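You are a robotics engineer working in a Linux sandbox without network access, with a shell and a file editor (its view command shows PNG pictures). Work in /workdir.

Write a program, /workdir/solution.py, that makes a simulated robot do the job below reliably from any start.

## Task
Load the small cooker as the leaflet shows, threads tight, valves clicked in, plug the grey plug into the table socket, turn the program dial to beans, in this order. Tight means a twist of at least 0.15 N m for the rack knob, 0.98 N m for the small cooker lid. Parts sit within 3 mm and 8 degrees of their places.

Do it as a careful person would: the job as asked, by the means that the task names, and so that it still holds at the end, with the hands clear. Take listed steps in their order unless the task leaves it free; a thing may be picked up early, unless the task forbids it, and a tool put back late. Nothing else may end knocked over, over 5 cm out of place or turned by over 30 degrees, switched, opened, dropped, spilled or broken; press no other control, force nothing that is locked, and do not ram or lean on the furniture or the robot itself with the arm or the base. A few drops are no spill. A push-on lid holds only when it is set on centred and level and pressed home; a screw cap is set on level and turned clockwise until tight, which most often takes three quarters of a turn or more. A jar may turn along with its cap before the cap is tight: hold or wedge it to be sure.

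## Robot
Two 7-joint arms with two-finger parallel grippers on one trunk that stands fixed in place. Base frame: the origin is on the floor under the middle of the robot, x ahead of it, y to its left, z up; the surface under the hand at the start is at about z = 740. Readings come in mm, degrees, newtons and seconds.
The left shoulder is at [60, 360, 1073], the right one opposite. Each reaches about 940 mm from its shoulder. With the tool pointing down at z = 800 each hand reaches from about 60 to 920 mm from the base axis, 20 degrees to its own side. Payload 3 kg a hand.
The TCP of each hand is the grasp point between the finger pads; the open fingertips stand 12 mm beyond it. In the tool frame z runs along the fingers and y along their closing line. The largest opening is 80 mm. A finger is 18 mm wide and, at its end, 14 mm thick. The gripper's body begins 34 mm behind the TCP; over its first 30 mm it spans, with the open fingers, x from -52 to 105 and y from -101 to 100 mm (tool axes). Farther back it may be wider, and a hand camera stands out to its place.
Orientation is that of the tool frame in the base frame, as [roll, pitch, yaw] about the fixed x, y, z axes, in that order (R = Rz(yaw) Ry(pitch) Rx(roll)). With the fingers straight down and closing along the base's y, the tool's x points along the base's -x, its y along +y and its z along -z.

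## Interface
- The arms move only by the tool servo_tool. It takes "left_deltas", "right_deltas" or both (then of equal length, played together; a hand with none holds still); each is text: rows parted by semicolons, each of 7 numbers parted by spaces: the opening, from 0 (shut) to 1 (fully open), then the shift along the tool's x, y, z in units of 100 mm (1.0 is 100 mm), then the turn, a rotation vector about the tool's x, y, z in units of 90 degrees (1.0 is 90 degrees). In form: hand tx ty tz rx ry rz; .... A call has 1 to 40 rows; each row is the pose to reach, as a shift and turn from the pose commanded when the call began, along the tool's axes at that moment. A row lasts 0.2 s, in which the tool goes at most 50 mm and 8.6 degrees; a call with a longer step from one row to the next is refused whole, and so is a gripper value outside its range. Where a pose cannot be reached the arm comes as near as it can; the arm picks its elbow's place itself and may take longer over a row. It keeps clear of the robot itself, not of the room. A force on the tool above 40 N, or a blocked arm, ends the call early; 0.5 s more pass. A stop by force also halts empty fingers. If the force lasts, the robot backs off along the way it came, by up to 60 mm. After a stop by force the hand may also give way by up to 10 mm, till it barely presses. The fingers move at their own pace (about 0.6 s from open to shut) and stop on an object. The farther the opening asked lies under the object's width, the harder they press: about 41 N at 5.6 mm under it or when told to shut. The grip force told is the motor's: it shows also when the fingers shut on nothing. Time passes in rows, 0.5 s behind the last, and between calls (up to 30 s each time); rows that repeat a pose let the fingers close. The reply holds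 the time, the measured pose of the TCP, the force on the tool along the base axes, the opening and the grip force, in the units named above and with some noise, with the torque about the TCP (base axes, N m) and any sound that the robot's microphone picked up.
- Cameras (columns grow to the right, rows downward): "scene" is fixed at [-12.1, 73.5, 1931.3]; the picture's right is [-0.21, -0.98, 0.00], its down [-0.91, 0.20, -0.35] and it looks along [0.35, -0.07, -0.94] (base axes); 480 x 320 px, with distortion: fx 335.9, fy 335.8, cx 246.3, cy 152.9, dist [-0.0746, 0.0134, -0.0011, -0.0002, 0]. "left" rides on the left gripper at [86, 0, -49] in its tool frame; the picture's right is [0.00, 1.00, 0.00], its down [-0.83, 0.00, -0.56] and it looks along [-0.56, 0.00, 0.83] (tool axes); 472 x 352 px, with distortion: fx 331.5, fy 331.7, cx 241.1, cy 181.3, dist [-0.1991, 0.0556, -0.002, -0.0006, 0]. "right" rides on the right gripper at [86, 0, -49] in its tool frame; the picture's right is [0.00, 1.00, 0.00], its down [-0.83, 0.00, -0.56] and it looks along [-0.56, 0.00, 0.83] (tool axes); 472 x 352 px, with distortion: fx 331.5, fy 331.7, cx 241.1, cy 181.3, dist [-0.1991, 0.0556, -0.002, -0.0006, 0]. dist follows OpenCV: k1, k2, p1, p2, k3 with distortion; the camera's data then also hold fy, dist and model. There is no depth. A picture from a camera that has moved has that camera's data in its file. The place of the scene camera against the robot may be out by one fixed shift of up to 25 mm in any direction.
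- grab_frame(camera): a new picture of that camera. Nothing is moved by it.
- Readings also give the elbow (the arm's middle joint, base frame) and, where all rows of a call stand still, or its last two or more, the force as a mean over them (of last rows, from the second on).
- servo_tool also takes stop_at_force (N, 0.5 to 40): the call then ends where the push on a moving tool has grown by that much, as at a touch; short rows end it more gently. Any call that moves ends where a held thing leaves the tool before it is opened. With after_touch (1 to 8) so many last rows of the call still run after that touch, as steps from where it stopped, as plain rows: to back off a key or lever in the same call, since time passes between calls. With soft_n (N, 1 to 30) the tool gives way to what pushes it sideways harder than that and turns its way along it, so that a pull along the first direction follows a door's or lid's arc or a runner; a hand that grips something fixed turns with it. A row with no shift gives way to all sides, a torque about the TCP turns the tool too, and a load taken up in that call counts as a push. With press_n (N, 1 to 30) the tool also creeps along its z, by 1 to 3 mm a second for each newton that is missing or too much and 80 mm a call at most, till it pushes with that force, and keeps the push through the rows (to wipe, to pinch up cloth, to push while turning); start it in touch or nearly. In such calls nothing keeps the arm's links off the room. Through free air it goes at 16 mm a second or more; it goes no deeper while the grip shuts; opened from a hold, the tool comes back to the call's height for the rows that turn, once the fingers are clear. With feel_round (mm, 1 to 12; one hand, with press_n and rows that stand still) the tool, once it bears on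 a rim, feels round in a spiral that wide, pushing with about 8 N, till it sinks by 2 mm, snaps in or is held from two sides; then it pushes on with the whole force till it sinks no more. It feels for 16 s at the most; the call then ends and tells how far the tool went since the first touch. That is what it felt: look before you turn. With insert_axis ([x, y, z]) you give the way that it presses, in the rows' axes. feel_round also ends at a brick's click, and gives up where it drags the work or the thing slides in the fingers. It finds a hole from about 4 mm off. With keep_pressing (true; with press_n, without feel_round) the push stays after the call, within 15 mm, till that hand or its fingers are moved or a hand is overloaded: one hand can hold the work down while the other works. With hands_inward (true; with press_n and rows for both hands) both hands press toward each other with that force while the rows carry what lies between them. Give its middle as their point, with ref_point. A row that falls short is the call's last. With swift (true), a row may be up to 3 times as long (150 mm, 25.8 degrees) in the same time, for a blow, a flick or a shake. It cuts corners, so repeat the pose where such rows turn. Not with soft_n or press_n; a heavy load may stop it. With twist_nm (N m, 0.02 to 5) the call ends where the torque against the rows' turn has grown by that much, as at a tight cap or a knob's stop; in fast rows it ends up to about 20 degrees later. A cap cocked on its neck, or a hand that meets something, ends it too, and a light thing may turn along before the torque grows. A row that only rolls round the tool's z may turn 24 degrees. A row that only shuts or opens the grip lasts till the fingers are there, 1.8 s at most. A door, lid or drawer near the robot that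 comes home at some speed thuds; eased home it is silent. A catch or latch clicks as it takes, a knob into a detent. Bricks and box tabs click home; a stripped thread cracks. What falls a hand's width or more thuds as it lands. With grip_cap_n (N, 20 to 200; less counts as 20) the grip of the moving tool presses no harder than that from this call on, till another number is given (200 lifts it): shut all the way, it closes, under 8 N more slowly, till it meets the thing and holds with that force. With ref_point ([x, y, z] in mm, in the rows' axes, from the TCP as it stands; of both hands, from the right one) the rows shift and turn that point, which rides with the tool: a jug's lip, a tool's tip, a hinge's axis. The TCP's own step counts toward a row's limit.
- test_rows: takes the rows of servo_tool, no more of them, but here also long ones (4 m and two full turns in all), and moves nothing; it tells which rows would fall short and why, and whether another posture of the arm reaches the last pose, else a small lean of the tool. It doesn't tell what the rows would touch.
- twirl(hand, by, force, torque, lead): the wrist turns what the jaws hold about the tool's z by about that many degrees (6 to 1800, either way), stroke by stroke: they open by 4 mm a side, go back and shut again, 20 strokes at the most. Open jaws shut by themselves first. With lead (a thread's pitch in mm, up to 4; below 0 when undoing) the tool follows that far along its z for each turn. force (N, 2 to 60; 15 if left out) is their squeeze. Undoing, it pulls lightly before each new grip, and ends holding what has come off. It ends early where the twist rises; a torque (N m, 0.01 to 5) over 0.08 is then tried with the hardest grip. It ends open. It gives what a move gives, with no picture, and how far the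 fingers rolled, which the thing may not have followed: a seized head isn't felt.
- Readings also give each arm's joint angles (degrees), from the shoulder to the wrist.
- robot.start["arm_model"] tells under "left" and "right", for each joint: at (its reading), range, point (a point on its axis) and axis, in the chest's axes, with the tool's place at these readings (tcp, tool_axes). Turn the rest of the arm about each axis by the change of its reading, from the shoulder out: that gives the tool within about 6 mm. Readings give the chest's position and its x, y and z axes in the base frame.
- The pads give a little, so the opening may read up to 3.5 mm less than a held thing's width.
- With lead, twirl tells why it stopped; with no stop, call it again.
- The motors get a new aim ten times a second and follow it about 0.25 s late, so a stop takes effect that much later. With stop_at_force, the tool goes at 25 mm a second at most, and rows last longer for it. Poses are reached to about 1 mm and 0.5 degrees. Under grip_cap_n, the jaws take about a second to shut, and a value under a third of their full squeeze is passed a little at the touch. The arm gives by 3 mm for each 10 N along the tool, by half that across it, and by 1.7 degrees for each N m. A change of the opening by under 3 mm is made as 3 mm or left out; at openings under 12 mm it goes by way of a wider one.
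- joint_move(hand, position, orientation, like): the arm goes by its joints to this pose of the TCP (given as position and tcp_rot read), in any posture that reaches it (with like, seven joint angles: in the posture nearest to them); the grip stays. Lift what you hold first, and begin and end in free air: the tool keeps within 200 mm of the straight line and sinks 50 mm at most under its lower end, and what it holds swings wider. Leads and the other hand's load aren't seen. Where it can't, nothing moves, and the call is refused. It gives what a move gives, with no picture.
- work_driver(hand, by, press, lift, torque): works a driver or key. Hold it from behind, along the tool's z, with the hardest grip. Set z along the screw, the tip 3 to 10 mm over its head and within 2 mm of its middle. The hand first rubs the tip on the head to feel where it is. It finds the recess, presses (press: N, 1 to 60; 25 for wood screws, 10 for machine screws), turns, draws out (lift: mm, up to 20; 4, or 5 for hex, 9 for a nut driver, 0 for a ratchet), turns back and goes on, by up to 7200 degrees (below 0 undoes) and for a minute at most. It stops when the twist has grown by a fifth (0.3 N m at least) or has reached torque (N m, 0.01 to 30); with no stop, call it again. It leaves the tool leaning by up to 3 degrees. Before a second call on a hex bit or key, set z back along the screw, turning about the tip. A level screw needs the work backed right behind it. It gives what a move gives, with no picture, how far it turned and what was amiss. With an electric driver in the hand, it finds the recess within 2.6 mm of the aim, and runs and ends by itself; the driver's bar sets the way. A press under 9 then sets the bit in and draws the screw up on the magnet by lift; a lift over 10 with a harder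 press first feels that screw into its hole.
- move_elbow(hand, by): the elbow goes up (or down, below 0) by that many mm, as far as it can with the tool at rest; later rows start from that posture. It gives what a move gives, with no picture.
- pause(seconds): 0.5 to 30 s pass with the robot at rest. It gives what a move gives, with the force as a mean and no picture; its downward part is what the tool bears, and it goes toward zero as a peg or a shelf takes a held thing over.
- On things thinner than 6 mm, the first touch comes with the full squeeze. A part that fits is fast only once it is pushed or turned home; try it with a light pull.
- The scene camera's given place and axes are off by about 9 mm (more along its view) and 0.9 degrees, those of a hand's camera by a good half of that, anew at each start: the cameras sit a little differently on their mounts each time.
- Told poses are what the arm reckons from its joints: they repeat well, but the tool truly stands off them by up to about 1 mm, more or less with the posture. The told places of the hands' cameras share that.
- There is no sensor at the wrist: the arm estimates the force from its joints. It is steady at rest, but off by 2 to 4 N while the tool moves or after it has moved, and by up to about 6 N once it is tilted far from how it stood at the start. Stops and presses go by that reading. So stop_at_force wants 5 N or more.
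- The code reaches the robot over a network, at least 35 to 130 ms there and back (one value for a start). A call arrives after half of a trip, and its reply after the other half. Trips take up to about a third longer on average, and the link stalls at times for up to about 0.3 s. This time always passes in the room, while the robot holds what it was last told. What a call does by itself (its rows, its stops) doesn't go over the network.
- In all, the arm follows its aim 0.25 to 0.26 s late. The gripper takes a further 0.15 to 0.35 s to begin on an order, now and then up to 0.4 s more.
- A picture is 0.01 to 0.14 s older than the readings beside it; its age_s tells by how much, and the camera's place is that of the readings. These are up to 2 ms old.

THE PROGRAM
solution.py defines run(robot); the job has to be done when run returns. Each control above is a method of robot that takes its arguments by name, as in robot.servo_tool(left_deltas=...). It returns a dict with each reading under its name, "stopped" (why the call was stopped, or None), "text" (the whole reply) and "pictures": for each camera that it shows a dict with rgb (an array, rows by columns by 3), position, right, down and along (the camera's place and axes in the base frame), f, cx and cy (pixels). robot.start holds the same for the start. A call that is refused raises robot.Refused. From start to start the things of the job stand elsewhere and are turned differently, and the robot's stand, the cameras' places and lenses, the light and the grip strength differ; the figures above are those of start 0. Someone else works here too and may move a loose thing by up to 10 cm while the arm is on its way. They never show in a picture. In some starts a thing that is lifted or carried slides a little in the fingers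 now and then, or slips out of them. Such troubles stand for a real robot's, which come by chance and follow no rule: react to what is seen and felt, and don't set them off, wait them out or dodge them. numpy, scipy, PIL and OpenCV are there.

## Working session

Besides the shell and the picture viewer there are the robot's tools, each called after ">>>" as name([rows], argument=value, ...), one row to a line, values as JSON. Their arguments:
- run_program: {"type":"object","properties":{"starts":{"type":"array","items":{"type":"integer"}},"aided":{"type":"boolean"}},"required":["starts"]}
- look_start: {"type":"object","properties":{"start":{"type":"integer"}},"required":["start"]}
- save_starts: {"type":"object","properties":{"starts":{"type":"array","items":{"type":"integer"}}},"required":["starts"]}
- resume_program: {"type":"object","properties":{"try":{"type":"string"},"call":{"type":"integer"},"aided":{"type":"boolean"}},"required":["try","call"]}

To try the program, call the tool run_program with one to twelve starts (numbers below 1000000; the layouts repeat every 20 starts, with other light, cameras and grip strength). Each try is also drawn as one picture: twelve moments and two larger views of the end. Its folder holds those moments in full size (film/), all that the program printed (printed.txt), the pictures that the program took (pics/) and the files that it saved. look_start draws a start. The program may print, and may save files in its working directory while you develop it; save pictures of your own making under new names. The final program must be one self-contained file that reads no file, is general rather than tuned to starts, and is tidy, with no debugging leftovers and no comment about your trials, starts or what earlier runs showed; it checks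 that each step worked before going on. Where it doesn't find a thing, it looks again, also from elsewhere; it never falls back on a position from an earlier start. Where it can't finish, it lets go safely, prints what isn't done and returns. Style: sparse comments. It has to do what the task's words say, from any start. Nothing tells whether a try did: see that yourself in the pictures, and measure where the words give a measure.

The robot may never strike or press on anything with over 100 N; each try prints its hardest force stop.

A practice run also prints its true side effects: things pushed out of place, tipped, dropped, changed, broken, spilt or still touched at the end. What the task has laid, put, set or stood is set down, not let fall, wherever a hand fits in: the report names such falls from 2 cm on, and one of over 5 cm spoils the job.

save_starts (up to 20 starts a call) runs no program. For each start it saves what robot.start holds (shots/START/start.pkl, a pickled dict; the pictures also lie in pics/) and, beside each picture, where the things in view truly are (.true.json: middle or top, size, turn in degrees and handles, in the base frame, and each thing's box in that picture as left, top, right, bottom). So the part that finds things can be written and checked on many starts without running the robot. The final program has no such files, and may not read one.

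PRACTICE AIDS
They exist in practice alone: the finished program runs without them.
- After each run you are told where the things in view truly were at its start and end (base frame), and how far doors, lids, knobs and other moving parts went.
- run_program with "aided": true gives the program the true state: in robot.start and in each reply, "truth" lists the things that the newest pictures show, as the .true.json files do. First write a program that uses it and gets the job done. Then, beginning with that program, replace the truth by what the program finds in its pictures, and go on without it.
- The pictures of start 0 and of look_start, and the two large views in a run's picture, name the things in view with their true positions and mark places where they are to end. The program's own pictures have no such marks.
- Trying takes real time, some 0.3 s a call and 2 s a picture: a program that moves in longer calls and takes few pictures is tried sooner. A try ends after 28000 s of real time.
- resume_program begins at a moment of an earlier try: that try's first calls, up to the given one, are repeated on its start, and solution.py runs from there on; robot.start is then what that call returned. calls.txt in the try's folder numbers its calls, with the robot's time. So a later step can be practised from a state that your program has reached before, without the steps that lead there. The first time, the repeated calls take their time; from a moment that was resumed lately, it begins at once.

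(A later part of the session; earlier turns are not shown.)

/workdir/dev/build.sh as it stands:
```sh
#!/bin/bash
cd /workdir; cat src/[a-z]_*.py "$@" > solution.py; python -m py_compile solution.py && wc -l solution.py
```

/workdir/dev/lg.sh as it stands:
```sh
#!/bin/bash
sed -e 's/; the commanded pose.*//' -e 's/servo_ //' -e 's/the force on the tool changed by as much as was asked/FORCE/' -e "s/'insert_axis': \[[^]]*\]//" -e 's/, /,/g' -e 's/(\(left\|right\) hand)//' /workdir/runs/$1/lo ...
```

```bash
cd /workdir; cat src/c_watch.py; cat src/c_sight.py
```

```text
MOUNT = shift(86, 0, -49) @ turn(y=-34) @ turn(z=90)


def viewing(eye, yaw, slant):
    """The tool's pose that has the camera at eye, looking slant degrees ahead of straight down."""
    T = pointing(yaw, slant - 34)
    return shift(*(eye - place_of(T @ MOUNT))) @ T


def watching(target, distance, yaw, slant):
    return viewing(target - distance * pointing(yaw, slant)[:3, 2], yaw, slant)


def wide_views(s):
    return [viewing(vec(440, 130 * s, 1270), -40 * s, 5), viewing(vec(400, 130 * s, 1250), 10 * s, 30),
            viewing(vec(400, 460 * s, 1250), -10 * s, 33), viewing(vec(440, 460 * s, 1270), 0, 0)]


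def middle_of(name, T):
    return carry(T, MODELS[name].middle)


def look_alikes(name, T):
    """The poses in which the part has the same outline as in T."""
    if name == 'drip cup' and abs(T[2, 1]) < .5:
        turns = [a * T[:3, 1] for a in (0, 90, 180, 270)]
    else:
        turns = [0 * UP, 180 * (UP if lies(T) else T[:3, 0])]
    poses = [about(shift(*middle_of(name, T)), turn(*way), T) for way in turns]
    return [shift(z=TABLE - carry(T, MODELS[name].points)[:, 2].min()) @ T for T in poses]


def mouth_of(name, T):
    """The frame on the part's open end, with z pointing out of it."""
    return T @ (shift(z=43) if name == 'drip cup' else turn(x=180))


def unevenness(picture, name, mouth):
    """How far the light over that end departs from an even slope, as it does in an opening."""
    grid = np.vstack([ring(radius, 1, 16) for radius in np.linspace(0, 1, 9)])
    points = carry(mouth, grid * vec(*MODELS[name].points[:, :2].max(0) - 4, 0))
    light = np.log(picture.read(picture.image, picture.project(points)[0]).sum(1) + 1)
    return np.ptp(np.percentile(light - grid @ np.linalg.lstsq(grid, light, rcond=None)[0], (2, 98)))


class Sight:
    """Finds the things with the hands' cameras and keeps the world up to date."""

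    def __init__(self, link, arms, world):
        self.link, self.arms, self.world = link, arms, world
        self.cameras = {arm: Camera() for arm in arms}
        self.outline = None

    def look(self, arm):
        shot = self.link.call('grab_frame', camera=arm.side)['pictures'][arm.side]
        return Picture(shot, self.cameras[arm], arm.pose, arm.gap)

    def tour(self, arm, poses):
        """Pictures from those of the poses that the hand gets to."""
        arm.partner.park()
        arm.opening = 80
        return [self.look(arm) for T in poses if arm.travel(T)]

    def arm_for(self, place):
        return self.arms[int(place[1] < 0)]

    def inspect(self, target, distance, count=2, yaws=range(0, 360, 30), slants=(10, 35), arm=None):
        """Pictures of a place from different sides."""
        arm = arm or self.arm_for(target)
        poses = np.array([watching(target, distance, yaw, slant) for yaw in yaws for slant in slants])
        eyes = (poses @ MOUNT)[:, :3, 3]
        costs = arm.chain.best_postures(poses[:, None], self.world)[1] + [arm.off(T) / 60 for T in poses]
        costs += 1000 * (self.world.room_at(poses, hand_points(80)) < 20)
        costs += [40 * self.world.hides((target + unit(eye - target) * 40)[None], eye)[0] for eye in eyes]
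        chosen = distinct([(-cost, T @ MOUNT) for cost, T in zip(costs, poses) if cost < 1000], count, distance / 2)
        return self.tour(arm, [T @ inverse(MOUNT) for _, T in chosen])

    def survey(self):
        """Looks over the table with both hands, works out the cameras' errors on the cooker and finds the things."""
        left, right = self.arms
        pictures = self.tour(left, wide_views(1)) + self.tour(right, wide_views(-1)[::-1])
        cooker = locate(pictures, 'cooker', self.world, table_outline(pictures))[1]
        if cooker is None:
            raise Failed('the cooker was not found')
        self.world['cooker'], place = cooker, place_of(cooker)
        for arm in (right, left):
            pictures += self.tour(arm, [watching(place + vec(-90, 0, 100), 390, 25 * arm.sign, 33),
                                        watching(place + vec(-40, 0, 130), 380, -75 * arm.sign, 30),
                                        watching(place + vec(0, 0, 150), 370, 180, 0)])
        self.place_cooker(calibrate(pictures, self.world.pop('cooker')))
        if agreement(pictures, 'cooker', self.world['cooker'], self.world) < HABITS['cooker'].sure:
            del self.world['cooker'], self.world['dial']
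            raise Failed('the cooker was not found')
        self.outline = table_outline(pictures)
        if not self.find(pictures, 'leaflet', place_of(self.world['cooker'] @ shift(220))):
            raise Failed('the stand behind the cooker was not found')
        found = ['cooker'] + [name for name in list(HABITS)[2:] if self.find(pictures, name)]
        unknowns = [Unknown(name, self.world[name], SETTLED) for name in found]
        adjust([(picture, u) for picture in pictures for u in unknowns], self.world, (3, 2), list(self.cameras.values()))
        self.world.update({u.name: u.pose for u in unknowns})
        self.place_cooker(self.world['cooker'])

    def place_cooker(self, T):
        self.world.update(cooker=T, dial=T @ DIAL)

    def find(self, pictures, name, near=None, fallen=()):
        rate, T = locate(pictures, name, self.world, self.outline, near, 0, fallen)
        if rate > HABITS[name].sure:
            self.world[name] = T
        return rate > HABITS[name].sure

    def refit(self, pictures, name, T, freedom=FLAT):
        """Corrects the pose of a thing that should be at T or close by; tells whether it is there."""
        sure = HABITS[name].sure
        settled = fitted(pictures, name, T, self.world, (5, 3, 2), np.minimum(freedom, (1.5, 1.5, 1.5, 0, 0, 3)))
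        rated = [(agreement(pictures, name, settled, self.world) + .08, settled)]
        for picture in pictures:
            if picture.features(name, T, self.world)[2] > GLIMPSE:
                other = fitted(pictures, name, snapped(picture, name, T, self.world, 10, freedom), self.world, (3, 2), freedom)
                rated.append((agreement(pictures, name, other, self.world), other))
        rate, T = max(rated, key=lambda pair: pair[0])
        if rate > sure:
            self.world[name] = T
        return rate > sure

    def follow_up(self, pictures, name):
        """Finds a thing where it was last seen or, if it has been moved, nearby; forgets it otherwise."""
        T = self.world[name]
        if not self.refit(pictures, name, T) and not self.find(pictures, name, middle_of(name, T)):
            del self.world[name]
        return name in self.world

    def review(self, place, names):
        """Looks at a place anew and follows up those of the things that should be near it."""
        pictures = self.inspect(vec(*place[:2], TABLE + 20), 400)
        for name in names:
            if name in self.world and norm(place_of(self.world[name]) - place) < 200:
                self.follow_up(pictures, name)
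        for name in names:
            if name not in self.world:
                self.find(pictures, name, place)

    def search(self, name, near=None):
        """Looks for a thing round the place near, then all over the table and last behind the cooker."""
        cooker = place_of(self.world['cooker'])
        rounds = [lambda: self.inspect(vec(*near[:2], TABLE + 20), 400)] if near is not None else []
        for arm in sorted(self.arms, key=lambda arm: near is not None and arm is not self.arm_for(near)):
            rounds.append(lambda arm=arm: self.tour(arm, wide_views(arm.sign)))
        for x, y in [(-160, 0), (-150, 250), (-150, -250), (110, 150), (110, -150)]:
            rounds.append(lambda x=x, y=y: self.inspect(cooker + vec(x, y, 20), 380))
        for take_pictures in rounds:
            if self.find(take_pictures(), name, None, FALLEN.get(name, ())) and (name not in SIDES or self.study(name)):
                return
        raise Failed('the %s was not found' % name)

    def study(self, name):
        """Makes out from close by how a part that may have toppled rests, and where its opening is."""
        place = middle_of(name, self.world.pop(name))
        if not self.find(self.inspect(place, 210, 3, slants=(20, 40)), name, place, FALLEN[name]):
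            return False
        unseen, closed = [], []
        for T in sorted(look_alikes(name, self.world[name]), key=lambda T: mouth_of(name, T)[:3, 2] @ vec(1, 0, -2)):
            outward = mouth_of(name, T)[:3, 2]
            views = (bearing(-outward) + vec(0, 30, -30), (42, 52)) if lies(T) else (range(0, 360, 30), (15, 25))
            pictures = self.inspect(place, 180, 1, *views) if outward[2] > -.5 else []
            if not pictures:
                unseen.append(T)
            elif unevenness(pictures[0], name, mouth_of(name, fitted(pictures, name, T, self.world, (3, 2)))) > .15:
                self.world[name] = T
                return True
            else:
                closed.append(T)
        self.world[name] = (unseen + closed)[0]
        return True

    def gauge(self, arm, name):
        """Measures from straight above how the part and the pot stand in the cooker; tells whether the part was seen."""
        cooker = self.world['cooker']
        pictures = self.inspect(place_of(cooker) + UP * RIM, 290, 1, slants=(0,), arm=arm)
        bias = place_of(fitted(pictures, 'cooker', cooker, self.world, (4, 2), SETTLED)) - place_of(cooker)
        seen = [part for part in {'pot', name} if self.refit(pictures, part, self.world[part])]
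        self.world.update({part: shift(*-bias) @ self.world[part] for part in seen})
        return name in seen

    def dial_angle(self, picture):
        """The dial's angle from the upright, clockwise as one faces it."""
        pivot, world = self.world['cooker'] @ DIAL, self.world.without('dial')
        poses = [snapped(picture, 'dial', pivot @ turn(x=a), world, 4, (2, 2, 2, 0, 0, 0)) for a in range(-126, 100, 9)]
        T = max(poses, key=lambda T: agreement([picture], 'dial', T, world, .7))
        T = fitted([picture], 'dial', T, world, (5, 3, 2), (2, 2, 2, 6, 0, 0), put_at(pivot, place_of(T)))
        if agreement([picture], 'dial', T, world) < .4:
            raise Failed('the dial could not be read')
        self.world['dial'] = T
        return rotvec_of(inverse(pivot) @ T)[0]


class Habit:
    """How to look for a thing on the table: the agreement that makes it sure, a ring on which its colour shows,
    the step of the search, the poses in which it may rest and the headings to try once its place is known."""

    def __init__(self, sure, colour, radius, height, pitch, rests=(np.eye(4),), spins=()):
        self.sure, self.colour, self.ring = sure, COLOURS.index(colour), ring(radius, height, 12 if radius else 1)
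        self.pitch, self.rests, self.spins = pitch, rests, spins


def ring(radius, height, count):
    a = np.linspace(0, 2 * np.pi, count, endpoint=False)
    return np.c_[radius * np.cos(a), radius * np.sin(a), height + 0 * a]


def on_side(height, middle):
    return shift(z=height) @ turn(y=-90) @ shift(z=-middle)


def headed(headings, *rests):
    return [turn(z=heading) @ rest for rest in rests or [np.eye(4)] for heading in headings]


# How the small parts lie when they have toppled.
SIDES = {'knob': [on_side(15.3, 11)], 'steam valve': [on_side(13.5, 12)],
         'drip cup': [on_side(11.7, 21) @ turn(z=-90), on_side(19.8, 21)]}

HABITS = {
    'cooker': Habit(.35, 'dark', 106, 185, 9, spins=range(0, 360, 5)),
    'leaflet': Habit(.33, 'plain', 20, 200, 10, headed((-8, 0, 8), shift(70))),
    'pot': Habit(.45, 'plain', 95, 140, 8),
    'lid': Habit(.42, 'dark', 95, 40, 8, spins=range(0, 360, 5)),
    'bean pan': Habit(.42, 'blue', 80, 38, 7),
    'rice pan': Habit(.42, 'yellow', 80, 38, 7),
    'rack': Habit(.42, 'plain', 66, 15, 6, spins=range(0, 120, 6)),
    'socket': Habit(.35, 'white', 0, 47, 6, headed((-20, 0, 20))),
    'spoon': Habit(.5, 'white', 12, 7, 7, headed(range(0, 360, 9), on_side(6.7, 32))),
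    'block': Habit(.5, 'wood', 10, 15, 4, headed(range(0, 90, 18))),
    'plug': Habit(.37, 'plain', 6, 16, 4, headed(range(0, 360, 20), shift(14))),
    'knob': Habit(.45, 'red', 6, 14, 4),
    'drip cup': Habit(.5, 'plain', 5, 22, 4, headed(range(0, 180, 18))),
    'steam valve': Habit(.34, 'grey', 6, 14, 4),
    'float valve': Habit(.3, 'red', 0, 7, 3, headed(range(0, 360, 24), on_side(6.5, 17))),
}
# How else a part may rest once it has fallen.
FALLEN = {'float valve': [np.eye(4)], **{name: headed(range(0, 180, 18), *sides) for name, sides in SIDES.items()}}
GLIMPSE = .12  # the least share of a thing's edges that a picture has to show
# How far a fit may shift and turn a thing.
FLAT, AFLOAT, SETTLED = (8, 8, 0, 0, 0, 10), (8, 8, 8, 0, 0, 10), (1, 1, 0, 0, 0, 2)


def table_grid(pitch, near=None):
    low, high = (vec(100, -900), vec(1200, 900)) if near is None else (near[:2] - 135, near[:2] + 135)
    x, y = np.meshgrid(*(np.arange(a, b, pitch) for a, b in zip(low, high)))
    return np.dstack([x, y, np.full(x.shape, TABLE)])


def table_outline(pictures):
    """The straight edges round the green top, as rows of an outward normal and an offset."""
    grid, green = table_grid(8), 0
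    for picture in pictures:
        pixels, inside = picture.project(grid)
        green = np.maximum(green, picture.read(picture.paints[..., -1], pixels) * inside)
    green = cv2.morphologyEx((green > .6).astype(np.uint8), cv2.MORPH_OPEN, np.ones((5, 5)))
    count, labels = cv2.connectedComponents(green)
    if count < 2:
        raise Failed('the table was not found')
    return ConvexHull(grid[labels == np.bincount(labels[green > 0]).argmax()][:, :2]).equations


def distinct(rated, count, spacing):
    """The best rated poses that lie apart from each other."""
    chosen = []
    for rate, T in sorted(rated, key=lambda pair: -pair[0]):
        if len(chosen) < count and all(norm(place_of(T) - place_of(other)) > spacing for _, other in chosen):
            chosen.append((rate, T))
    return chosen


def scan(picture, name, places, rests, world):
    """Rated poses at which the thing may rest on the table, by one picture."""
    habit = HABITS[name]
    pixels, inside = picture.project(places[:, None] + habit.ring)
    paint = picture.read(cv2.dilate(picture.paints[..., habit.colour].astype(np.float32), np.ones((3, 3))), pixels)
    places = places[(inside.mean(1) > .5) & ((paint * inside).sum(1) > .65 * inside.sum(1))]
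    pixels, inside = picture.project(places[:, None] + ring(MODELS[name].size + 15, 0, 12))
    places = places[(picture.read(picture.paints[..., -1], pixels) * inside).sum(1) > 1.5]
    middles = places + habit.ring.mean(0)
    behind = middles + (middles - picture.eye) * habit.ring[0, 2] / (picture.eye[2] - middles[:, 2:])
    places = places[~world.hides(behind, picture.eye)]
    tiles, rated = np.floor(places[:, :2] / 110) @ vec(1, 100), []
    for tile, rest in itertools.product(set(tiles), rests):
        poses = np.tile(rest, ((tiles == tile).sum(), 1, 1))
        poses[:, :3, 3] += places[tiles == tile]
        typical = poses.mean(0)
        edges, spots = picture.facing(name, typical)
        rates = picture.rate(name, edges[::len(edges) // 70 + 1], spots[::len(spots) // 20 + 1], poses,
                             habit.pitch * picture.scale(place_of(typical)) / 2.2)
        rated += [(rates[i], poses[i]) for i in np.argsort(-rates)[:3] if rates[i] > .05]
    return rated


def agreement(pictures, name, T, world, blur=0.0):
    """How well the pictures agree with the thing standing at T, blurred by so many mm."""
    total = weights = 0
    for picture in pictures:
        edges, spots, share = picture.features(name, T, world)
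        if share > GLIMPSE:
            scale = picture.scale(place_of(T))
            total += share ** 2 * scale * picture.rate(name, edges, spots, T[None], blur * scale)[0]
            weights += share ** 2 * scale
    return total / (weights or 1)


def fitted(pictures, name, T, world, reaches, freedom=FLAT, frame=None):
    unknown = Unknown(name, T, freedom, frame)
    adjust([(picture, unknown) for picture in pictures if picture.features(name, T, world)[2] > GLIMPSE], world, reaches)
    return unknown.pose


def respun(pictures, name, T, world):
    """T turned to the heading that the pictures agree with best."""
    return max([T] + [T @ turn(z=a) for a in HABITS[name].spins if a],
               key=lambda other: agreement(pictures, name, other, world, 4))


def inland(outline, places):
    return -(places[..., :2] @ outline[:, :2].T + outline[:, 2]).max(-1)


def locate(pictures, name, world, outline, near=None, height=0.0, fallen=()):
    """The rate and pose of the best match for the thing on the table, or so high over it."""
    world, habit = world.without(name), HABITS[name]
    places = table_grid(habit.pitch, near)
    places = places[inland(outline, places) > (8 if fallen else -10)] + UP * height
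    rated = [pair for picture in pictures
             for pair in distinct(scan(picture, name, places, [*habit.rests, *fallen], world), 6 if fallen else 3, 10)
             if not fallen or picture.features(name, pair[1], world)[2] > .55]
    rated = [(agreement(pictures, name, T, world, habit.pitch), T) for _, T in distinct(rated, 12, 6)]
    best = 0, None
    for _, T in distinct(rated, 2 if habit.spins else 4, 10):
        T = fitted(pictures, name, T, world, (8, 4))
        if habit.spins:
            T = respun(pictures, name, T, world)
        T = fitted(pictures, name, T, world, (4, 2))
        rate = agreement(pictures, name, T, world)
        if rate > best[0] and world.room_at([T], part_points(name), floor=1000)[0] > (-40 if name == 'leaflet' else -5):
            best = rate, T
    return best


def snapped(picture, name, T, world, span, freedom=FLAT):
    """The pose within span of T at which the thing fits the picture best."""
    edges, spots, _ = picture.features(name, T, world)
    steps = [np.linspace(-span, span, 9) if free else [0] for free in freedom[:3]]
    poses = np.array([shift(*step) @ T for step in itertools.product(*steps)])
    blur = span / 8 * picture.scale(place_of(T))
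    best = poses[picture.rate(name, edges, spots[::len(spots) // 30 + 1], poses, blur).argmax()]
    return fitted([picture], name, best, world, (2 + 2 * blur, 3, 2), freedom)


def calibrate(pictures, cooker):
    """Finds the cameras' errors from several views of the cooker; returns its pose."""
    empty, cameras = World(), list({picture.camera for picture in pictures})
    for span in (30, 14, 8):
        seeming = {picture: snapped(picture, 'cooker', cooker, empty, span, AFLOAT) for picture in pictures
                   if picture.features('cooker', cooker, empty)[2] > .4}
        unknown = Unknown('cooker', put_at(cooker, vec(*cooker[:2, 3], TABLE)), (20, 20, 0, 0, 0, 10))
        sightings = [(picture, unknown) for picture in seeming]
        adjust(sightings, empty, (2,), cameras, seeming)
        adjust(sightings, empty, (4, 2), cameras)
        cooker = respun(pictures, 'cooker', unknown.pose, empty)
    return cooker
```

```bash
cd /workdir; dev/build.sh dev/hooks.py
```

```text
2143 solution.py
```

>>> run_program(starts=[85,86,87,88,89,90,91,92,93,94], aided=true)

```text
start 85: the program ran to its end; ended at 3373 s after 2286 calls; force stops 0; side effects: none; picture: runs/024_start85/film.png
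truly, at the start (base frame, mm): small inner pot middle [752.0, 249.0, 810.0], turned -88.0 degrees; pan rack middle [537.0, 251.0, 796.0], turned -6.0 degrees; bean pan middle [681.0, 486.0, 761.0], turned 138.0 degrees; rice pan middle [409.0, 499.0, 761.0], turned -52.0 degrees; drip cup middle [382.0, 110.0, 761.0], turned 23.0 degrees; rice spoon middle [569.0, -526.0, 747.0], turned -82.0 degrees; rack knob middle [459.0, 124.0, 751.0], turned 70.0 degrees; small cooker lid middle [492.0, -335.0, 786.0], turned -79.0 degrees; steam valve middle [474.0, 44.0, 752.0], turned -30.0 degrees; grey plug middle [735.0, -444.0, 752.0], turned -90.0 degrees; table socket middle [842.0, -444.0, 787.0], turned -90.0 degrees; program dial middle [513.0, -24.0, 827.0], turned to 0.0 degrees (shut 0.0, open 210.0); small cooker cord middle [727.0, -274.0, 748.0]; small cooker middle [638.0, -26.0, 832.0], turned -90.0 degrees; pin block middle [420.0, -59.0, 748.0], turned -90.0 degrees
truly, at the end (base frame, mm): drip cup middle [702.0, -140.0, 876.0], turned -152.0 degrees; rice spoon middle [578.0, 90.0, 910.0], turned 28.0 degrees; small cooker lid middle [640.0, -24.0, 972.0], turned -90.0 degrees; steam valve middle [696.0, -60.0, 986.0], turned 84.0 degrees; float valve middle [696.0, 16.0, 984.0], turned 72.0 degrees; grey plug middle [735.0, -444.0, 752.0], turned -90.0 degrees; table socket middle [842.0, -444.0, 787.0], turned -90.0 degrees; program dial middle [513.0, -23.0, 827.0], turned to 0.0 degrees (shut 0.0, open 210.0); small cooker cord middle [727.0, -274.0, 748.0]; leaflet middle [928.0, -24.0, 1033.0], turned -90.0 degrees; small cooker middle [638.0, -26.0, 832.0], turned -90.0 degrees
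truly, parts that move: program dial turns from 0 (shut) to 210 (open) degrees: 0 at the start, 0 to 0 on the way, 0 at the end
retry spoon the spoon is not in its place
retry spoon the spoon was not found
retry spoon the spoon was not found
retry spoon the spoon was not found
retry spoon the spoon was not found
Stopped, as the spoon was not found. Not done: spoon, plug, dial.

start 86: the program ran to its end; ended at 1028 s after 501 calls; force stops 1, the hardest at 40 N; side effects: none; picture: runs/024_start86/film.png
truly, at the start (base frame, mm): small inner pot middle [603.0, 246.0, 810.0], turned -90.0 degrees; pan rack middle [377.0, 213.0, 796.0], turned -4.0 degrees; bean pan middle [582.0, 457.0, 761.0], turned 175.0 degrees; rice pan middle [372.0, 460.0, 761.0], turned -108.0 degrees; drip cup middle [379.0, -167.0, 761.0], turned 123.0 degrees; rice spoon middle [476.0, -558.0, 747.0], turned -103.0 degrees; rack knob middle [360.0, 23.0, 751.0], turned 33.0 degrees; small cooker lid middle [391.0, -345.0, 786.0], turned 91.0 degrees; steam valve middle [299.0, 101.0, 752.0], turned 109.0 degrees; float valve middle [389.0, -49.0, 747.0], turned 168.0 degrees; grey plug middle [635.0, -444.0, 752.0], turned -90.0 degrees; table socket middle [742.0, -444.0, 787.0], turned -90.0 degrees; program dial middle [413.0, -24.0, 827.0], turned to 0.0 degrees (shut 0.0, open 210.0); small cooker middle [538.0, -26.0, 832.0], turned -90.0 degrees; small cooker cord middle [627.0, -274.0, 748.0]; leaflet middle [828.0, -24.0, 1033.0], turned -90.0 degrees
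truly, at the end (base frame, mm): rice spoon middle [477.0, 98.0, 910.0], turned 28.0 degrees; small cooker lid middle [540.0, -24.0, 972.0], turned -90.0 degrees; grey plug middle [720.0, -444.0, 787.0], turned -90.0 degrees; table socket middle [742.0, -444.0, 787.0], turned -90.0 degrees; program dial middle [413.0, -24.0, 827.0], turned to 210.0 degrees (shut 0.0, open 210.0); small cooker middle [538.0, -26.0, 832.0], turned -90.0 degrees; pin block middle [319.0, -58.0, 748.0], turned -90.0 degrees
truly, parts that move: program dial turns from 0 (shut) to 210 (open) degrees: 0 at the start, 0 to 210 on the way, 210 at the end
retry bean pan the bean pan slipped in the hand
retry spoon the spoon was not found

start 87: the program ran to its end; ended at 1100 s after 524 calls; force stops 0; side effects: none; picture: runs/024_start87/film.png
truly, at the start (base frame, mm): small inner pot middle [698.0, 252.0, 810.0], turned -94.0 degrees; pan rack middle [493.0, 270.0, 796.0], turned -81.0 degrees; bean pan middle [625.0, 500.0, 761.0], turned -16.0 degrees; rice pan middle [427.0, 470.0, 761.0], turned -90.0 degrees; drip cup middle [428.0, -15.0, 761.0], turned 1.0 degrees; rice spoon middle [448.0, -548.0, 747.0], turned -79.0 degrees; rack knob middle [362.0, 114.0, 751.0], turned -123.0 degrees; small cooker lid middle [445.0, -339.0, 786.0], turned -54.0 degrees; steam valve middle [317.0, 35.0, 752.0], turned 22.0 degrees; grey plug middle [685.0, -444.0, 752.0], turned -90.0 degrees; table socket middle [792.0, -444.0, 787.0], turned -90.0 degrees; program dial middle [463.0, -24.0, 827.0], turned to 0.0 degrees (shut 0.0, open 210.0); small cooker cord middle [677.0, -274.0, 748.0]; small cooker middle [588.0, -26.0, 832.0], turned -90.0 degrees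; leaflet middle [878.0, -24.0, 1033.0], turned -90.0 degrees; pin block middle [370.0, -59.0, 748.0], turned -90.0 degrees
truly, at the end (base frame, mm): drip cup middle [653.0, -142.0, 876.0], turned 29.0 degrees; rice spoon middle [522.0, 95.0, 910.0], turned 29.0 degrees; small cooker lid middle [590.0, -25.0, 972.0], turned -89.0 degrees; grey plug middle [770.0, -444.0, 787.0], turned -90.0 degrees; table socket middle [792.0, -444.0, 787.0], turned -90.0 degrees; program dial middle [462.0, -27.0, 827.0], turned to 210.0 degrees (shut 0.0, open 210.0); small cooker middle [588.0, -27.0, 832.0], turned -89.0 degrees; pin block middle [370.0, -59.0, 748.0], turned -90.0 degrees
truly, parts that move: program dial turns from 0 (shut) to 210 (open) degrees: 0 at the start, 0 to 210 on the way, 210 at the end
retry pot the pot slipped in the hand
retry spoon the spoon was not found

start 88: the program ran to its end; ended at 1021 s after 437 calls; force stops 0; side effects: none; picture: runs/024_start88/film.png
truly, at the start (base frame, mm): small inner pot middle [562.0, 262.0, 810.0], turned -103.0 degrees; pan rack middle [319.0, 231.0, 796.0], turned 44.0 degrees; bean pan middle [668.0, 526.0, 761.0], turned -170.0 degrees; rice pan middle [282.0, 495.0, 761.0], turned 46.0 degrees; drip cup middle [311.0, -144.0, 761.0], turned -166.0 degrees; rice spoon middle [369.0, -559.0, 747.0], turned -105.0 degrees; rack knob middle [328.0, -71.0, 751.0], turned -46.0 degrees; small cooker lid middle [345.0, -339.0, 786.0], turned -54.0 degrees; steam valve middle [244.0, 22.0, 752.0], turned -157.0 degrees; grey plug middle [585.0, -444.0, 752.0], turned -90.0 degrees; table socket middle [691.0, -444.0, 787.0], turned -90.0 degrees; program dial middle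 [363.0, -24.0, 827.0], turned to 0.0 degrees (shut 0.0, open 210.0); leaflet middle [778.0, -24.0, 1033.0], turned -90.0 degrees; small cooker middle [488.0, -26.0, 832.0], turned -90.0 degrees; small cooker cord middle [576.0, -274.0, 748.0]
truly, at the end (base frame, mm): drip cup middle [553.0, -141.0, 876.0], turned -152.0 degrees; rice spoon middle [428.0, 94.0, 910.0], turned 28.0 degrees; small cooker lid middle [490.0, -24.0, 972.0], turned -90.0 degrees; steam valve middle [546.0, -60.0, 986.0], turned -145.0 degrees; grey plug middle [670.0, -444.0, 787.0], turned -90.0 degrees; table socket middle [691.0, -444.0, 787.0], turned -90.0 degrees; program dial middle [363.0, -24.0, 827.0], turned to 210.0 degrees (shut 0.0, open 210.0); small cooker middle [488.0, -26.0, 832.0], turned -90.0 degrees
truly, parts that move: program dial turns from 0 (shut) to 210 (open) degrees: 0 at the start, 0 to 210 on the way, 210 at the end
retry dial the dial could not be read

start 89: the program ran to its end; ended at 950 s after 404 calls; force stops 0; side effects: none; picture: runs/024_start89/film.png
truly, at the start (base frame, mm): small inner pot middle [576.0, 211.0, 810.0], turned 0.0 degrees; pan rack middle [299.0, 191.0, 796.0], turned 1.0 degrees; bean pan middle [717.0, 423.0, 761.0], turned 86.0 degrees; rice pan middle [328.0, 419.0, 761.0], turned 46.0 degrees; drip cup middle [266.0, 79.0, 761.0], turned -57.0 degrees; rack knob middle [324.0, 71.0, 751.0], turned -78.0 degrees; small cooker lid middle [345.0, -389.0, 786.0], turned -54.0 degrees; steam valve middle [334.0, -87.0, 752.0], turned 53.0 degrees; grey plug middle [585.0, -494.0, 752.0], turned -90.0 degrees; table socket middle [692.0, -494.0, 787.0], turned -90.0 degrees; program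 dial middle [363.0, -74.0, 827.0], turned to 0.0 degrees (shut 0.0, open 210.0); leaflet middle [778.0, -74.0, 1033.0], turned -90.0 degrees; small cooker middle [488.0, -76.0, 832.0], turned -90.0 degrees; small cooker cord middle [577.0, -324.0, 748.0]
truly, at the end (base frame, mm): drip cup middle [553.0, -191.0, 876.0], turned 28.0 degrees; rice spoon middle [428.0, 45.0, 910.0], turned 28.0 degrees; small cooker lid middle [490.0, -74.0, 972.0], turned -90.0 degrees; steam valve middle [546.0, -109.0, 986.0], turned -62.0 degrees; grey plug middle [670.0, -494.0, 787.0], turned -90.0 degrees; table socket middle [692.0, -494.0, 787.0], turned -90.0 degrees; program dial middle [363.0, -74.0, 827.0], turned to 210.0 degrees (shut 0.0, open 210.0); small cooker middle [488.0, -76.0, 832.0], turned -90.0 degrees
truly, parts that move: program dial turns from 0 (shut) to 210 (open) degrees: 0 at the start, 0 to 210 on the way, 210 at the end

start 90: the program ran to its end; ended at 1491 s after 825 calls; force stops 0; side effects: none; picture: runs/024_start90/film.png
truly, at the start (base frame, mm): small inner pot middle [701.0, 231.0, 810.0], turned -89.0 degrees; pan rack middle [395.0, 171.0, 796.0], turned -106.0 degrees; bean pan middle [656.0, 464.0, 761.0], turned -124.0 degrees; rice pan middle [420.0, 387.0, 761.0], turned -4.0 degrees; drip cup middle [421.0, -60.0, 761.0], turned 172.0 degrees; rice spoon middle [478.0, -604.0, 747.0], turned -86.0 degrees; rack knob middle [407.0, -204.0, 751.0], turned 127.0 degrees; small cooker lid middle [447.0, -385.0, 786.0], turned 6.0 degrees; steam valve middle [418.0, 3.0, 752.0], turned 47.0 degrees; float valve middle [510.0, 139.0, 747.0], turned -178.0 degrees; grey plug middle [685.0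, -494.0, 752.0], turned -90.0 degrees; table socket middle [792.0, -494.0, 787.0], turned -90.0 degrees; program dial middle [463.0, -74.0, 827.0], turned to 0.0 degrees (shut 0.0, open 210.0); small cooker middle [588.0, -76.0, 832.0], turned -90.0 degrees; pin block middle [370.0, -109.0, 748.0], turned -90.0 degrees; leaflet middle [878.0, -74.0, 1033.0], turned -90.0 degrees
truly, at the end (base frame, mm): drip cup middle [401.0, -73.0, 759.0], turned 155.0 degrees; rice spoon middle [478.0, -604.0, 747.0], turned -86.0 degrees; small cooker lid middle [590.0, -74.0, 972.0], turned -90.0 degrees; steam valve middle [646.0, -109.0, 986.0], turned -94.0 degrees; float valve middle [646.0, -33.0, 984.0], turned 56.0 degrees; table socket middle [792.0, -494.0, 787.0], turned -90.0 degrees; program dial middle [463.0, -74.0, 827.0], turned to 0.0 degrees (shut 0.0, open 210.0); small cooker cord middle [676.0, -324.0, 748.0]; leaflet middle [878.0, -74.0, 1033.0], turned -90.0 degrees; small cooker middle [588.0, -76.0, 832.0], turned -90.0 degrees
truly, parts that move: program dial turns from 0 (shut) to 210 (open) degrees: 0 at the start, 0 to 0 on the way, 0 at the end
retry drip cup the drip cup slipped in the hand
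retry drip cup the drip cup was not found
retry drip cup the drip cup was not found
retry drip cup the drip cup was not found
retry drip cup the drip cup was not found
Stopped, as the drip cup was not found. Not done: drip cup, spoon, plug, dial.

start 91: the program ran to its end; ended at 894 s after 393 calls; force stops 0; side effects: none; picture: runs/024_start91/film.png
truly, at the start (base frame, mm): small inner pot middle [645.0, 245.0, 810.0], turned -92.0 degrees; pan rack middle [347.0, 242.0, 796.0], turned 41.0 degrees; bean pan middle [580.0, 492.0, 761.0], turned -15.0 degrees; rice pan middle [374.0, 457.0, 761.0], turned 86.0 degrees; drip cup middle [364.0, -109.0, 761.0], turned -176.0 degrees; rice spoon middle [467.0, -543.0, 747.0], turned -104.0 degrees; rack knob middle [371.0, -11.0, 751.0], turned -101.0 degrees; small cooker lid middle [395.0, -339.0, 786.0], turned -54.0 degrees; steam valve middle [248.0, -28.0, 752.0], turned 6.0 degrees; float valve middle [497.0, 228.0, 747.0], turned 54.0 degrees; grey plug middle [635.0, -444.0, 752.0], turned -90.0 degrees; table socket middle [742.0, -444.0, 787.0], turned -90.0 degrees; program dial middle [413.0, -24.0, 827.0], turned to 0.0 degrees (shut 0.0, open 210.0); small cooker cord middle [627.0, -274.0, 748.0]; leaflet middle [828.0, -24.0, 1033.0], turned -90.0 degrees; small cooker middle [538.0, -26.0, 832.0], turned -90.0 degrees
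truly, at the end (base frame, mm): rice spoon middle [478.0, 95.0, 910.0], turned 28.0 degrees; small cooker lid middle [540.0, -24.0, 972.0], turned -90.0 degrees; steam valve middle [596.0, -60.0, 986.0], turned 10.0 degrees; grey plug middle [719.0, -444.0, 787.0], turned -90.0 degrees; table socket middle [742.0, -444.0, 787.0], turned -90.0 degrees; program dial middle [413.0, -24.0, 827.0], turned to 210.0 degrees (shut 0.0, open 210.0); small cooker middle [538.0, -26.0, 832.0], turned -90.0 degrees
truly, parts that move: program dial turns from 0 (shut) to 210 (open) degrees: 0 at the start, 0 to 210 on the way, 210 at the end

start 92: the program ran to its end; ended at 1168 s after 555 calls; force stops 0; side effects: none; picture: runs/024_start92/film.png
truly, at the start (base frame, mm): small inner pot middle [740.0, 294.0, 810.0], turned -96.0 degrees; pan rack middle [458.0, 289.0, 796.0], turned -76.0 degrees; bean pan middle [657.0, 516.0, 761.0], turned -94.0 degrees; rice pan middle [445.0, 510.0, 761.0], turned -85.0 degrees; drip cup middle [473.0, -62.0, 761.0], turned -105.0 degrees; rice spoon middle [479.0, -483.0, 747.0], turned -96.0 degrees; rack knob middle [444.0, 45.0, 751.0], turned 20.0 degrees; small cooker lid middle [495.0, -289.0, 786.0], turned -54.0 degrees; steam valve middle [576.0, 249.0, 752.0], turned -168.0 degrees; float valve middle [422.0, 173.0, 747.0], turned -132.0 degrees; grey plug middle [735.0, -394.0, 752.0], turned -90.0 degrees; table socket middle [842.0, -394.0, 787.0], turned -90.0 degrees; program dial middle [513.0, 26.0, 827.0], turned to 0.0 degrees (shut 0.0, open 210.0); small cooker middle [638.0, 24.0, 832.0], turned -90.0 degrees; small cooker cord middle [727.0, -224.0, 748.0]; leaflet middle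 [928.0, 27.0, 1033.0], turned -91.0 degrees
truly, at the end (base frame, mm): rice spoon middle [576.0, 144.0, 910.0], turned 28.0 degrees; small cooker lid middle [640.0, 26.0, 972.0], turned -89.0 degrees; steam valve middle [696.0, -10.0, 986.0], turned -155.0 degrees; float valve middle [695.0, 66.0, 984.0], turned 64.0 degrees; grey plug middle [820.0, -394.0, 787.0], turned -90.0 degrees; table socket middle [842.0, -394.0, 787.0], turned -90.0 degrees; program dial middle [513.0, 25.0, 827.0], turned to 210.0 degrees (shut 0.0, open 210.0); small cooker middle [638.0, 24.0, 832.0], turned -90.0 degrees; pin block middle [420.0, -9.0, 748.0], turned -90.0 degrees
truly, parts that move: program dial turns from 0 (shut) to 210 (open) degrees: 0 at the start, 0 to 210 on the way, 210 at the end
retry rack the rack slipped in the hand
retry spoon there is no way to carry the spoon
retry spoon the spoon slipped in the hand

start 93: the program ran to its end; ended at 854 s after 391 calls; force stops 0; side effects: none; picture: runs/024_start93/film.png
truly, at the start (base frame, mm): small inner pot middle [629.0, 237.0, 810.0], turned -90.0 degrees; pan rack middle [380.0, 224.0, 796.0], turned 102.0 degrees; bean pan middle [600.0, 454.0, 761.0], turned -90.0 degrees; rice pan middle [387.0, 429.0, 761.0], turned -106.0 degrees; drip cup middle [322.0, -120.0, 761.0], turned 10.0 degrees; rice spoon middle [474.0, -539.0, 747.0], turned -84.0 degrees; rack knob middle [370.0, 92.0, 751.0], turned 94.0 degrees; small cooker lid middle [395.0, -339.0, 786.0], turned -54.0 degrees; steam valve middle [383.0, -30.0, 752.0], turned 176.0 degrees; grey plug middle [635.0, -444.0, 752.0], turned -90.0 degrees; table socket middle [742.0, -444.0, 787.0], turned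 -90.0 degrees; program dial middle [413.0, -24.0, 827.0], turned to 0.0 degrees (shut 0.0, open 210.0); small cooker cord middle [627.0, -274.0, 748.0]; leaflet middle [828.0, -24.0, 1033.0], turned -90.0 degrees; small cooker middle [538.0, -26.0, 832.0], turned -90.0 degrees
truly, at the end (base frame, mm): rice spoon middle [478.0, 94.0, 910.0], turned 27.0 degrees; small cooker lid middle [540.0, -24.0, 972.0], turned -90.0 degrees; steam valve middle [596.0, -60.0, 986.0], turned -34.0 degrees; grey plug middle [720.0, -444.0, 787.0], turned -90.0 degrees; table socket middle [742.0, -444.0, 787.0], turned -90.0 degrees; program dial middle [413.0, -24.0, 827.0], turned to 210.0 degrees (shut 0.0, open 210.0); small cooker middle [538.0, -26.0, 832.0], turned -90.0 degrees
truly, parts that move: program dial turns from 0 (shut) to 210 (open) degrees: 0 at the start, 0 to 210 on the way, 210 at the end

start 94: the program ran to its end; ended at 900 s after 385 calls; force stops 0; side effects: none; picture: runs/024_start94/film.png
truly, at the start (base frame, mm): small inner pot middle [572.0, 186.0, 810.0], turned -93.0 degrees; pan rack middle [278.0, 114.0, 796.0], turned 87.0 degrees; bean pan middle [488.0, 425.0, 761.0], turned 101.0 degrees; rice pan middle [280.0, 431.0, 761.0], turned -170.0 degrees; drip cup middle [371.0, -254.0, 761.0], turned 0.0 degrees; rice spoon middle [397.0, -581.0, 747.0], turned -87.0 degrees; rack knob middle [317.0, -18.0, 751.0], turned 146.0 degrees; small cooker lid middle [365.0, -410.0, 786.0], turned -90.0 degrees; steam valve middle [252.0, 225.0, 752.0], turned 68.0 degrees; grey plug middle [585.0, -494.0, 752.0], turned -90.0 degrees; table socket middle [691.0, -494.0, 787.0], turned -90.0 degrees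; program dial middle [363.0, -74.0, 827.0], turned to 0.0 degrees (shut 0.0, open 210.0); leaflet middle [778.0, -74.0, 1033.0], turned -90.0 degrees; small cooker cord middle [576.0, -324.0, 748.0]; small cooker middle [488.0, -76.0, 832.0], turned -90.0 degrees
truly, at the end (base frame, mm): drip cup middle [371.0, -254.0, 761.0], turned 0.0 degrees; rice spoon middle [397.0, -581.0, 747.0], turned -87.0 degrees; small cooker lid middle [490.0, -74.0, 972.0], turned -90.0 degrees; steam valve middle [546.0, -110.0, 986.0], turned 63.0 degrees; float valve middle [350.0, -15.0, 747.0], turned -95.0 degrees; table socket middle [691.0, -494.0, 787.0], turned -90.0 degrees; program dial middle [363.0, -74.0, 827.0], turned to 0.0 degrees (shut 0.0, open 210.0); small cooker middle [488.0, -76.0, 832.0], turned -90.0 degrees; leaflet middle [778.0, -74.0, 1033.0], turned -90.0 degrees; crank nut middle [350.0, 760.0, 751.0], turned 90.0 degrees; pin block middle [270.0, -109.0, 748.0], turned -90.0 degrees; thumb nut middle [275.0, 755.0, 749.0], turned 90.0 degrees; sieve disc middle [480.0, 770.0, 749.0], turned -90.0 degrees
truly, parts that move: program dial turns from 0 (shut) to 210 (open) degrees: 0 at the start, 0 to 0 on the way, 0 at the end
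retry bean pan the bean pan slipped in the hand
retry rice pan the rice pan slipped in the hand
retry float valve the float valve slipped in the hand
retry float valve there is no way to take the float valve
retry float valve there is no way to take the float valve
retry float valve there is no way to take the float valve
retry float valve there is no way to take the float valve
Stopped, as there is no way to take the float valve. Not done: float valve, drip cup, spoon, plug, dial.
```

```bash
cd /workdir; for n in 85 86 87 88 89 91 92 93; do echo "== $n"; dev/lg.sh 024_start$n 220 | awk '/STEP spoon/{p=1} /STEP plug/{p=0} p' | grep -E "REFIT spoon|LOCATE spoon|FAILURE|SEARCH" | head -16 | cut -c1-170; done
```

```text
== 85
   REFIT spoon True rate 0.81 share 1.00 moved [ 0.7 -0.1  0. ] at [ 653.2 -514.1  746.7] err [-0.   0.4 -0.3] yaw -172.2/-172 tilt 90.0/90
   REFIT spoon False rate 0.17 share 0.85 moved [0. 0. 0.] at [575.3  94.3 824.6] err [-2.7  4.3 -0.4] yaw 118.2/28 tilt 0.0/3
   REFIT spoon False rate 0.18 share 0.95 moved [0. 0. 0.] at [575.3  94.3 824.6] err [-2.7  4.3 -0.4] yaw 118.2/28 tilt 0.0/3
SEARCH spoon [575.3  94.3 909.2]
   LOCATE spoon 0.16 at [904.5 266.1 746.7] err [ 252.6  134.1 -163.3] yaw -150.4/0 tilt 90.0/3
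   LOCATE spoon 0.00 
   LOCATE spoon 0.52 at [720.4 269.7 746.7] err [  86.7  115.5 -163.3] yaw -130.9/0 tilt 90.0/3
FAILURE the spoon is not in its place
   REFIT spoon False rate 0.00 share 0.87 moved [0. 0. 0.] at [720.4 269.7 746.7] err [  86.7  115.5 -163.3] yaw -130.9/0 tilt 90.0/3
   LOCATE spoon 0.00 
SEARCH spoon [665.  205.8 746.7]
   LOCATE spoon 0.00 
   LOCATE spoon 0.00 
   LOCATE spoon 0.63 at [720.8 276.1 746.7] err [  89.8  119.6 -163.3] yaw -128.6/0 tilt 90.0/3
   REFIT spoon False rate 0.00 share 1.00 moved [0. 0. 0.] at [720.8 276.1 746.7] err [  89.8  119.6 -163.3] yaw -128.6/0 tilt 90.0/3
   LOCATE spoon 0.00 
== 86
   REFIT spoon True rate 0.79 share 1.00 moved [2.7 0.1 0. ] at [ 560.5 -576.5  746.7] err [ 1.7  0.5 -0.3] yaw 167.1/167 tilt 90.0/90
   REFIT spoon False rate 0.55 share 0.89 moved [0. 0. 0.] at [478.5  95.1 824.6] err [ 1.5 -2.9 -0.4] yaw 117.7/28 tilt 0.0/4
   REFIT spoon False rate 0.41 share 0.90 moved [0. 0. 0.] at [478.5  95.1 824.6] err [ 1.5 -2.9 -0.4] yaw 117.7/28 tilt 0.0/4
SEARCH spoon [478.5  95.1 909.2]
   LOCATE spoon 0.06 at [623.4 128.  746.7] err [  65.3    4.5 -163.3] yaw -162.5/0 tilt 90.0/4
   LOCATE spoon 0.00 
   LOCATE spoon 0.00 
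   LOCATE spoon 0.06 at [219.1 -77.5 746.7] err [-255.4  -90.6 -163.3] yaw 88.3/0 tilt 90.0/4
   LOCATE spoon 0.43 at [209.8 -19.2 746.7] err [-263.5  -32.3 -163.3] yaw 87.5/0 tilt 90.0/4
   LOCATE spoon 0.20 at [209.7 -94.1 746.7] err [-262.2 -107.2 -163.3] yaw 86.6/0 tilt 90.0/4
   LOCATE spoon 0.00 
   LOCATE spoon 0.48 at [665.6  18.8 746.7] err [ 216.5    1.1 -163.3] yaw 70.8/0 tilt 90.0/4
FAILURE the spoon was not found
== 87
   REFIT spoon True rate 0.82 share 1.00 moved [-0.1  1.2  0. ] at [ 532.6 -530.8  746.7] err [ 1.3  0.  -0.3] yaw -168.4/-169 tilt 90.0/90
   REFIT spoon False rate 0.08 share 0.85 moved [0. 0. 0.] at [525.7  92.8 824.6] err [ 0.7 -4.2 -0.4] yaw 118.6/28 tilt 0.0/4
   REFIT spoon False rate 0.11 share 0.89 moved [0. 0. 0.] at [525.7  92.8 824.6] err [ 0.7 -4.2 -0.4] yaw 118.6/28 tilt 0.0/4
SEARCH spoon [525.7  92.8 909.2]
   LOCATE spoon 0.00 
   LOCATE spoon 0.00 
   LOCATE spoon 0.31 at [ 582.5 -649.3  746.7] err [ 142.  -737.8 -163.3] yaw 5.7/0 tilt 90.0/4
   LOCATE spoon 0.00 
   LOCATE spoon 0.00 
   LOCATE spoon 0.02 at [ 767.4 -155.3  746.7] err [ 264.4 -334.4 -163.3] yaw -75.0/0 tilt 90.0/4
   LOCATE spoon 0.00 
   LOCATE spoon 0.00 
FAILURE the spoon was not found
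== 88
   REFIT spoon True rate 0.91 share 1.00 moved [-1. -0.  0.] at [ 450.7 -579.7  746.7] err [-0.5  0.8 -0.3] yaw 165.4/165 tilt 90.0/90
   REFIT spoon True rate 0.91 share 0.98 moved [0.8 0.7 0. ] at [ 430.6 -419.2  746.3] err [-0.4  2.1 -0.7] yaw 134.8/135 tilt 90.0/90
   REFIT spoon True rate 0.84 share 1.00 moved [ 0.4 -0.5  0. ] at [ 431.  -419.7  746.3] err [ 0.1  1.6 -0.7] yaw 134.8/135 tilt 90.0/90
   REFIT spoon False rate 0.00 share 0.11 moved [0. 0. 0.] at [426.7  94.9 824.6] err [-1.3 -0.1 -0.4] yaw 118.1/28 tilt 0.0/0
   REFIT spoon True rate 0.64 share 0.90 moved [ 2.2  0.1 -0.7] at [428.9  95.1 823.9] err [ 0.9  0.1 -1.1] yaw 118.3/28 tilt 0.0/0
== 89
   REFIT spoon True rate 0.85 share 1.00 moved [-0.2  1.1  0. ] at [ 421.2 -598.3  746.7] err [ 0.2  0.8 -0.3] yaw 179.3/179 tilt 90.0/90
   REFIT spoon True rate 0.47 share 0.26 moved [1.3 1.4 0.3] at [429.   46.1 824.9] err [ 1.   1.1 -0.1] yaw 118.4/28 tilt 0.0/0
== 91
   REFIT spoon True rate 0.85 share 1.00 moved [ 2.1 -0.4  0. ] at [ 551.5 -562.7  746.7] err [ 1.9  0.4 -0.3] yaw 166.3/166 tilt 90.0/90
   REFIT spoon True rate 0.75 share 0.85 moved [-0.1  1.   0.8] at [477.3  96.2 825.4] err [-0.7  1.2  0.4] yaw 118.3/28 tilt 0.0/0
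== 92
   REFIT spoon True rate 0.82 share 1.00 moved [ 1.  -0.5  0. ] at [ 564.7 -492.1  746.7] err [ 1.1 -0.1 -0.3] yaw 174.0/174 tilt 90.0/90
FAILURE there is no way to carry the spoon
   REFIT spoon True rate 0.84 share 0.69 moved [ 0.8 -0.2  0. ] at [ 565.4 -492.8  746.7] err [ 0.9 -0.7 -0.3] yaw 173.9/174 tilt 90.0/90
   REFIT spoon True rate 0.89 share 0.93 moved [-0.7  0.5  0. ] at [ 564.7 -492.3  746.7] err [ 0.2 -0.3 -0.3] yaw 173.9/174 tilt 90.0/90
   REFIT spoon True rate 0.89 share 0.93 moved [ 0.4 -1.3  0. ] at [ 605.1 -301.3  745.5] err [ 1.1  0.1 -1. ] yaw 179.8/180 tilt 89.7/90
   REFIT spoon True rate 0.92 share 0.88 moved [-0.4 -0.3  0. ] at [ 604.7 -301.6  745.5] err [ 0.7 -0.3 -1. ] yaw 179.8/180 tilt 89.7/90
FAILURE the spoon slipped in the hand
SEARCH spoon [ 520.6 -302.2  804.9]
   LOCATE spoon 0.91 at [ 605.  -301.   746.7] err [-1.  -0.2 -0.3] yaw -179.9/180 tilt 90.0/90
   REFIT spoon True rate 0.92 share 0.88 moved [ 0.9 -0.1  0. ] at [ 605.9 -301.1  746.7] err [-0.1 -0.2 -0.3] yaw -179.9/180 tilt 90.0/90
   REFIT spoon True rate 0.73 share 0.75 moved [-0.1  0.3  1. ] at [575.8 143.3 825.6] err [-0.2 -0.7  0.6] yaw 118.8/28 tilt 0.0/0
== 93
   REFIT spoon True rate 0.80 share 1.00 moved [0.7 2.  0. ] at [ 557.8 -528.1  746.7] err [-0.7  1.2 -0.3] yaw -173.5/-174 tilt 90.0/90
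   REFIT spoon True rate 0.58 share 0.85 moved [1.9 1.1 0.8] at [477.7  95.9 825.4] err [-0.3  1.9  0.4] yaw 117.6/27 tilt 0.0/0
```

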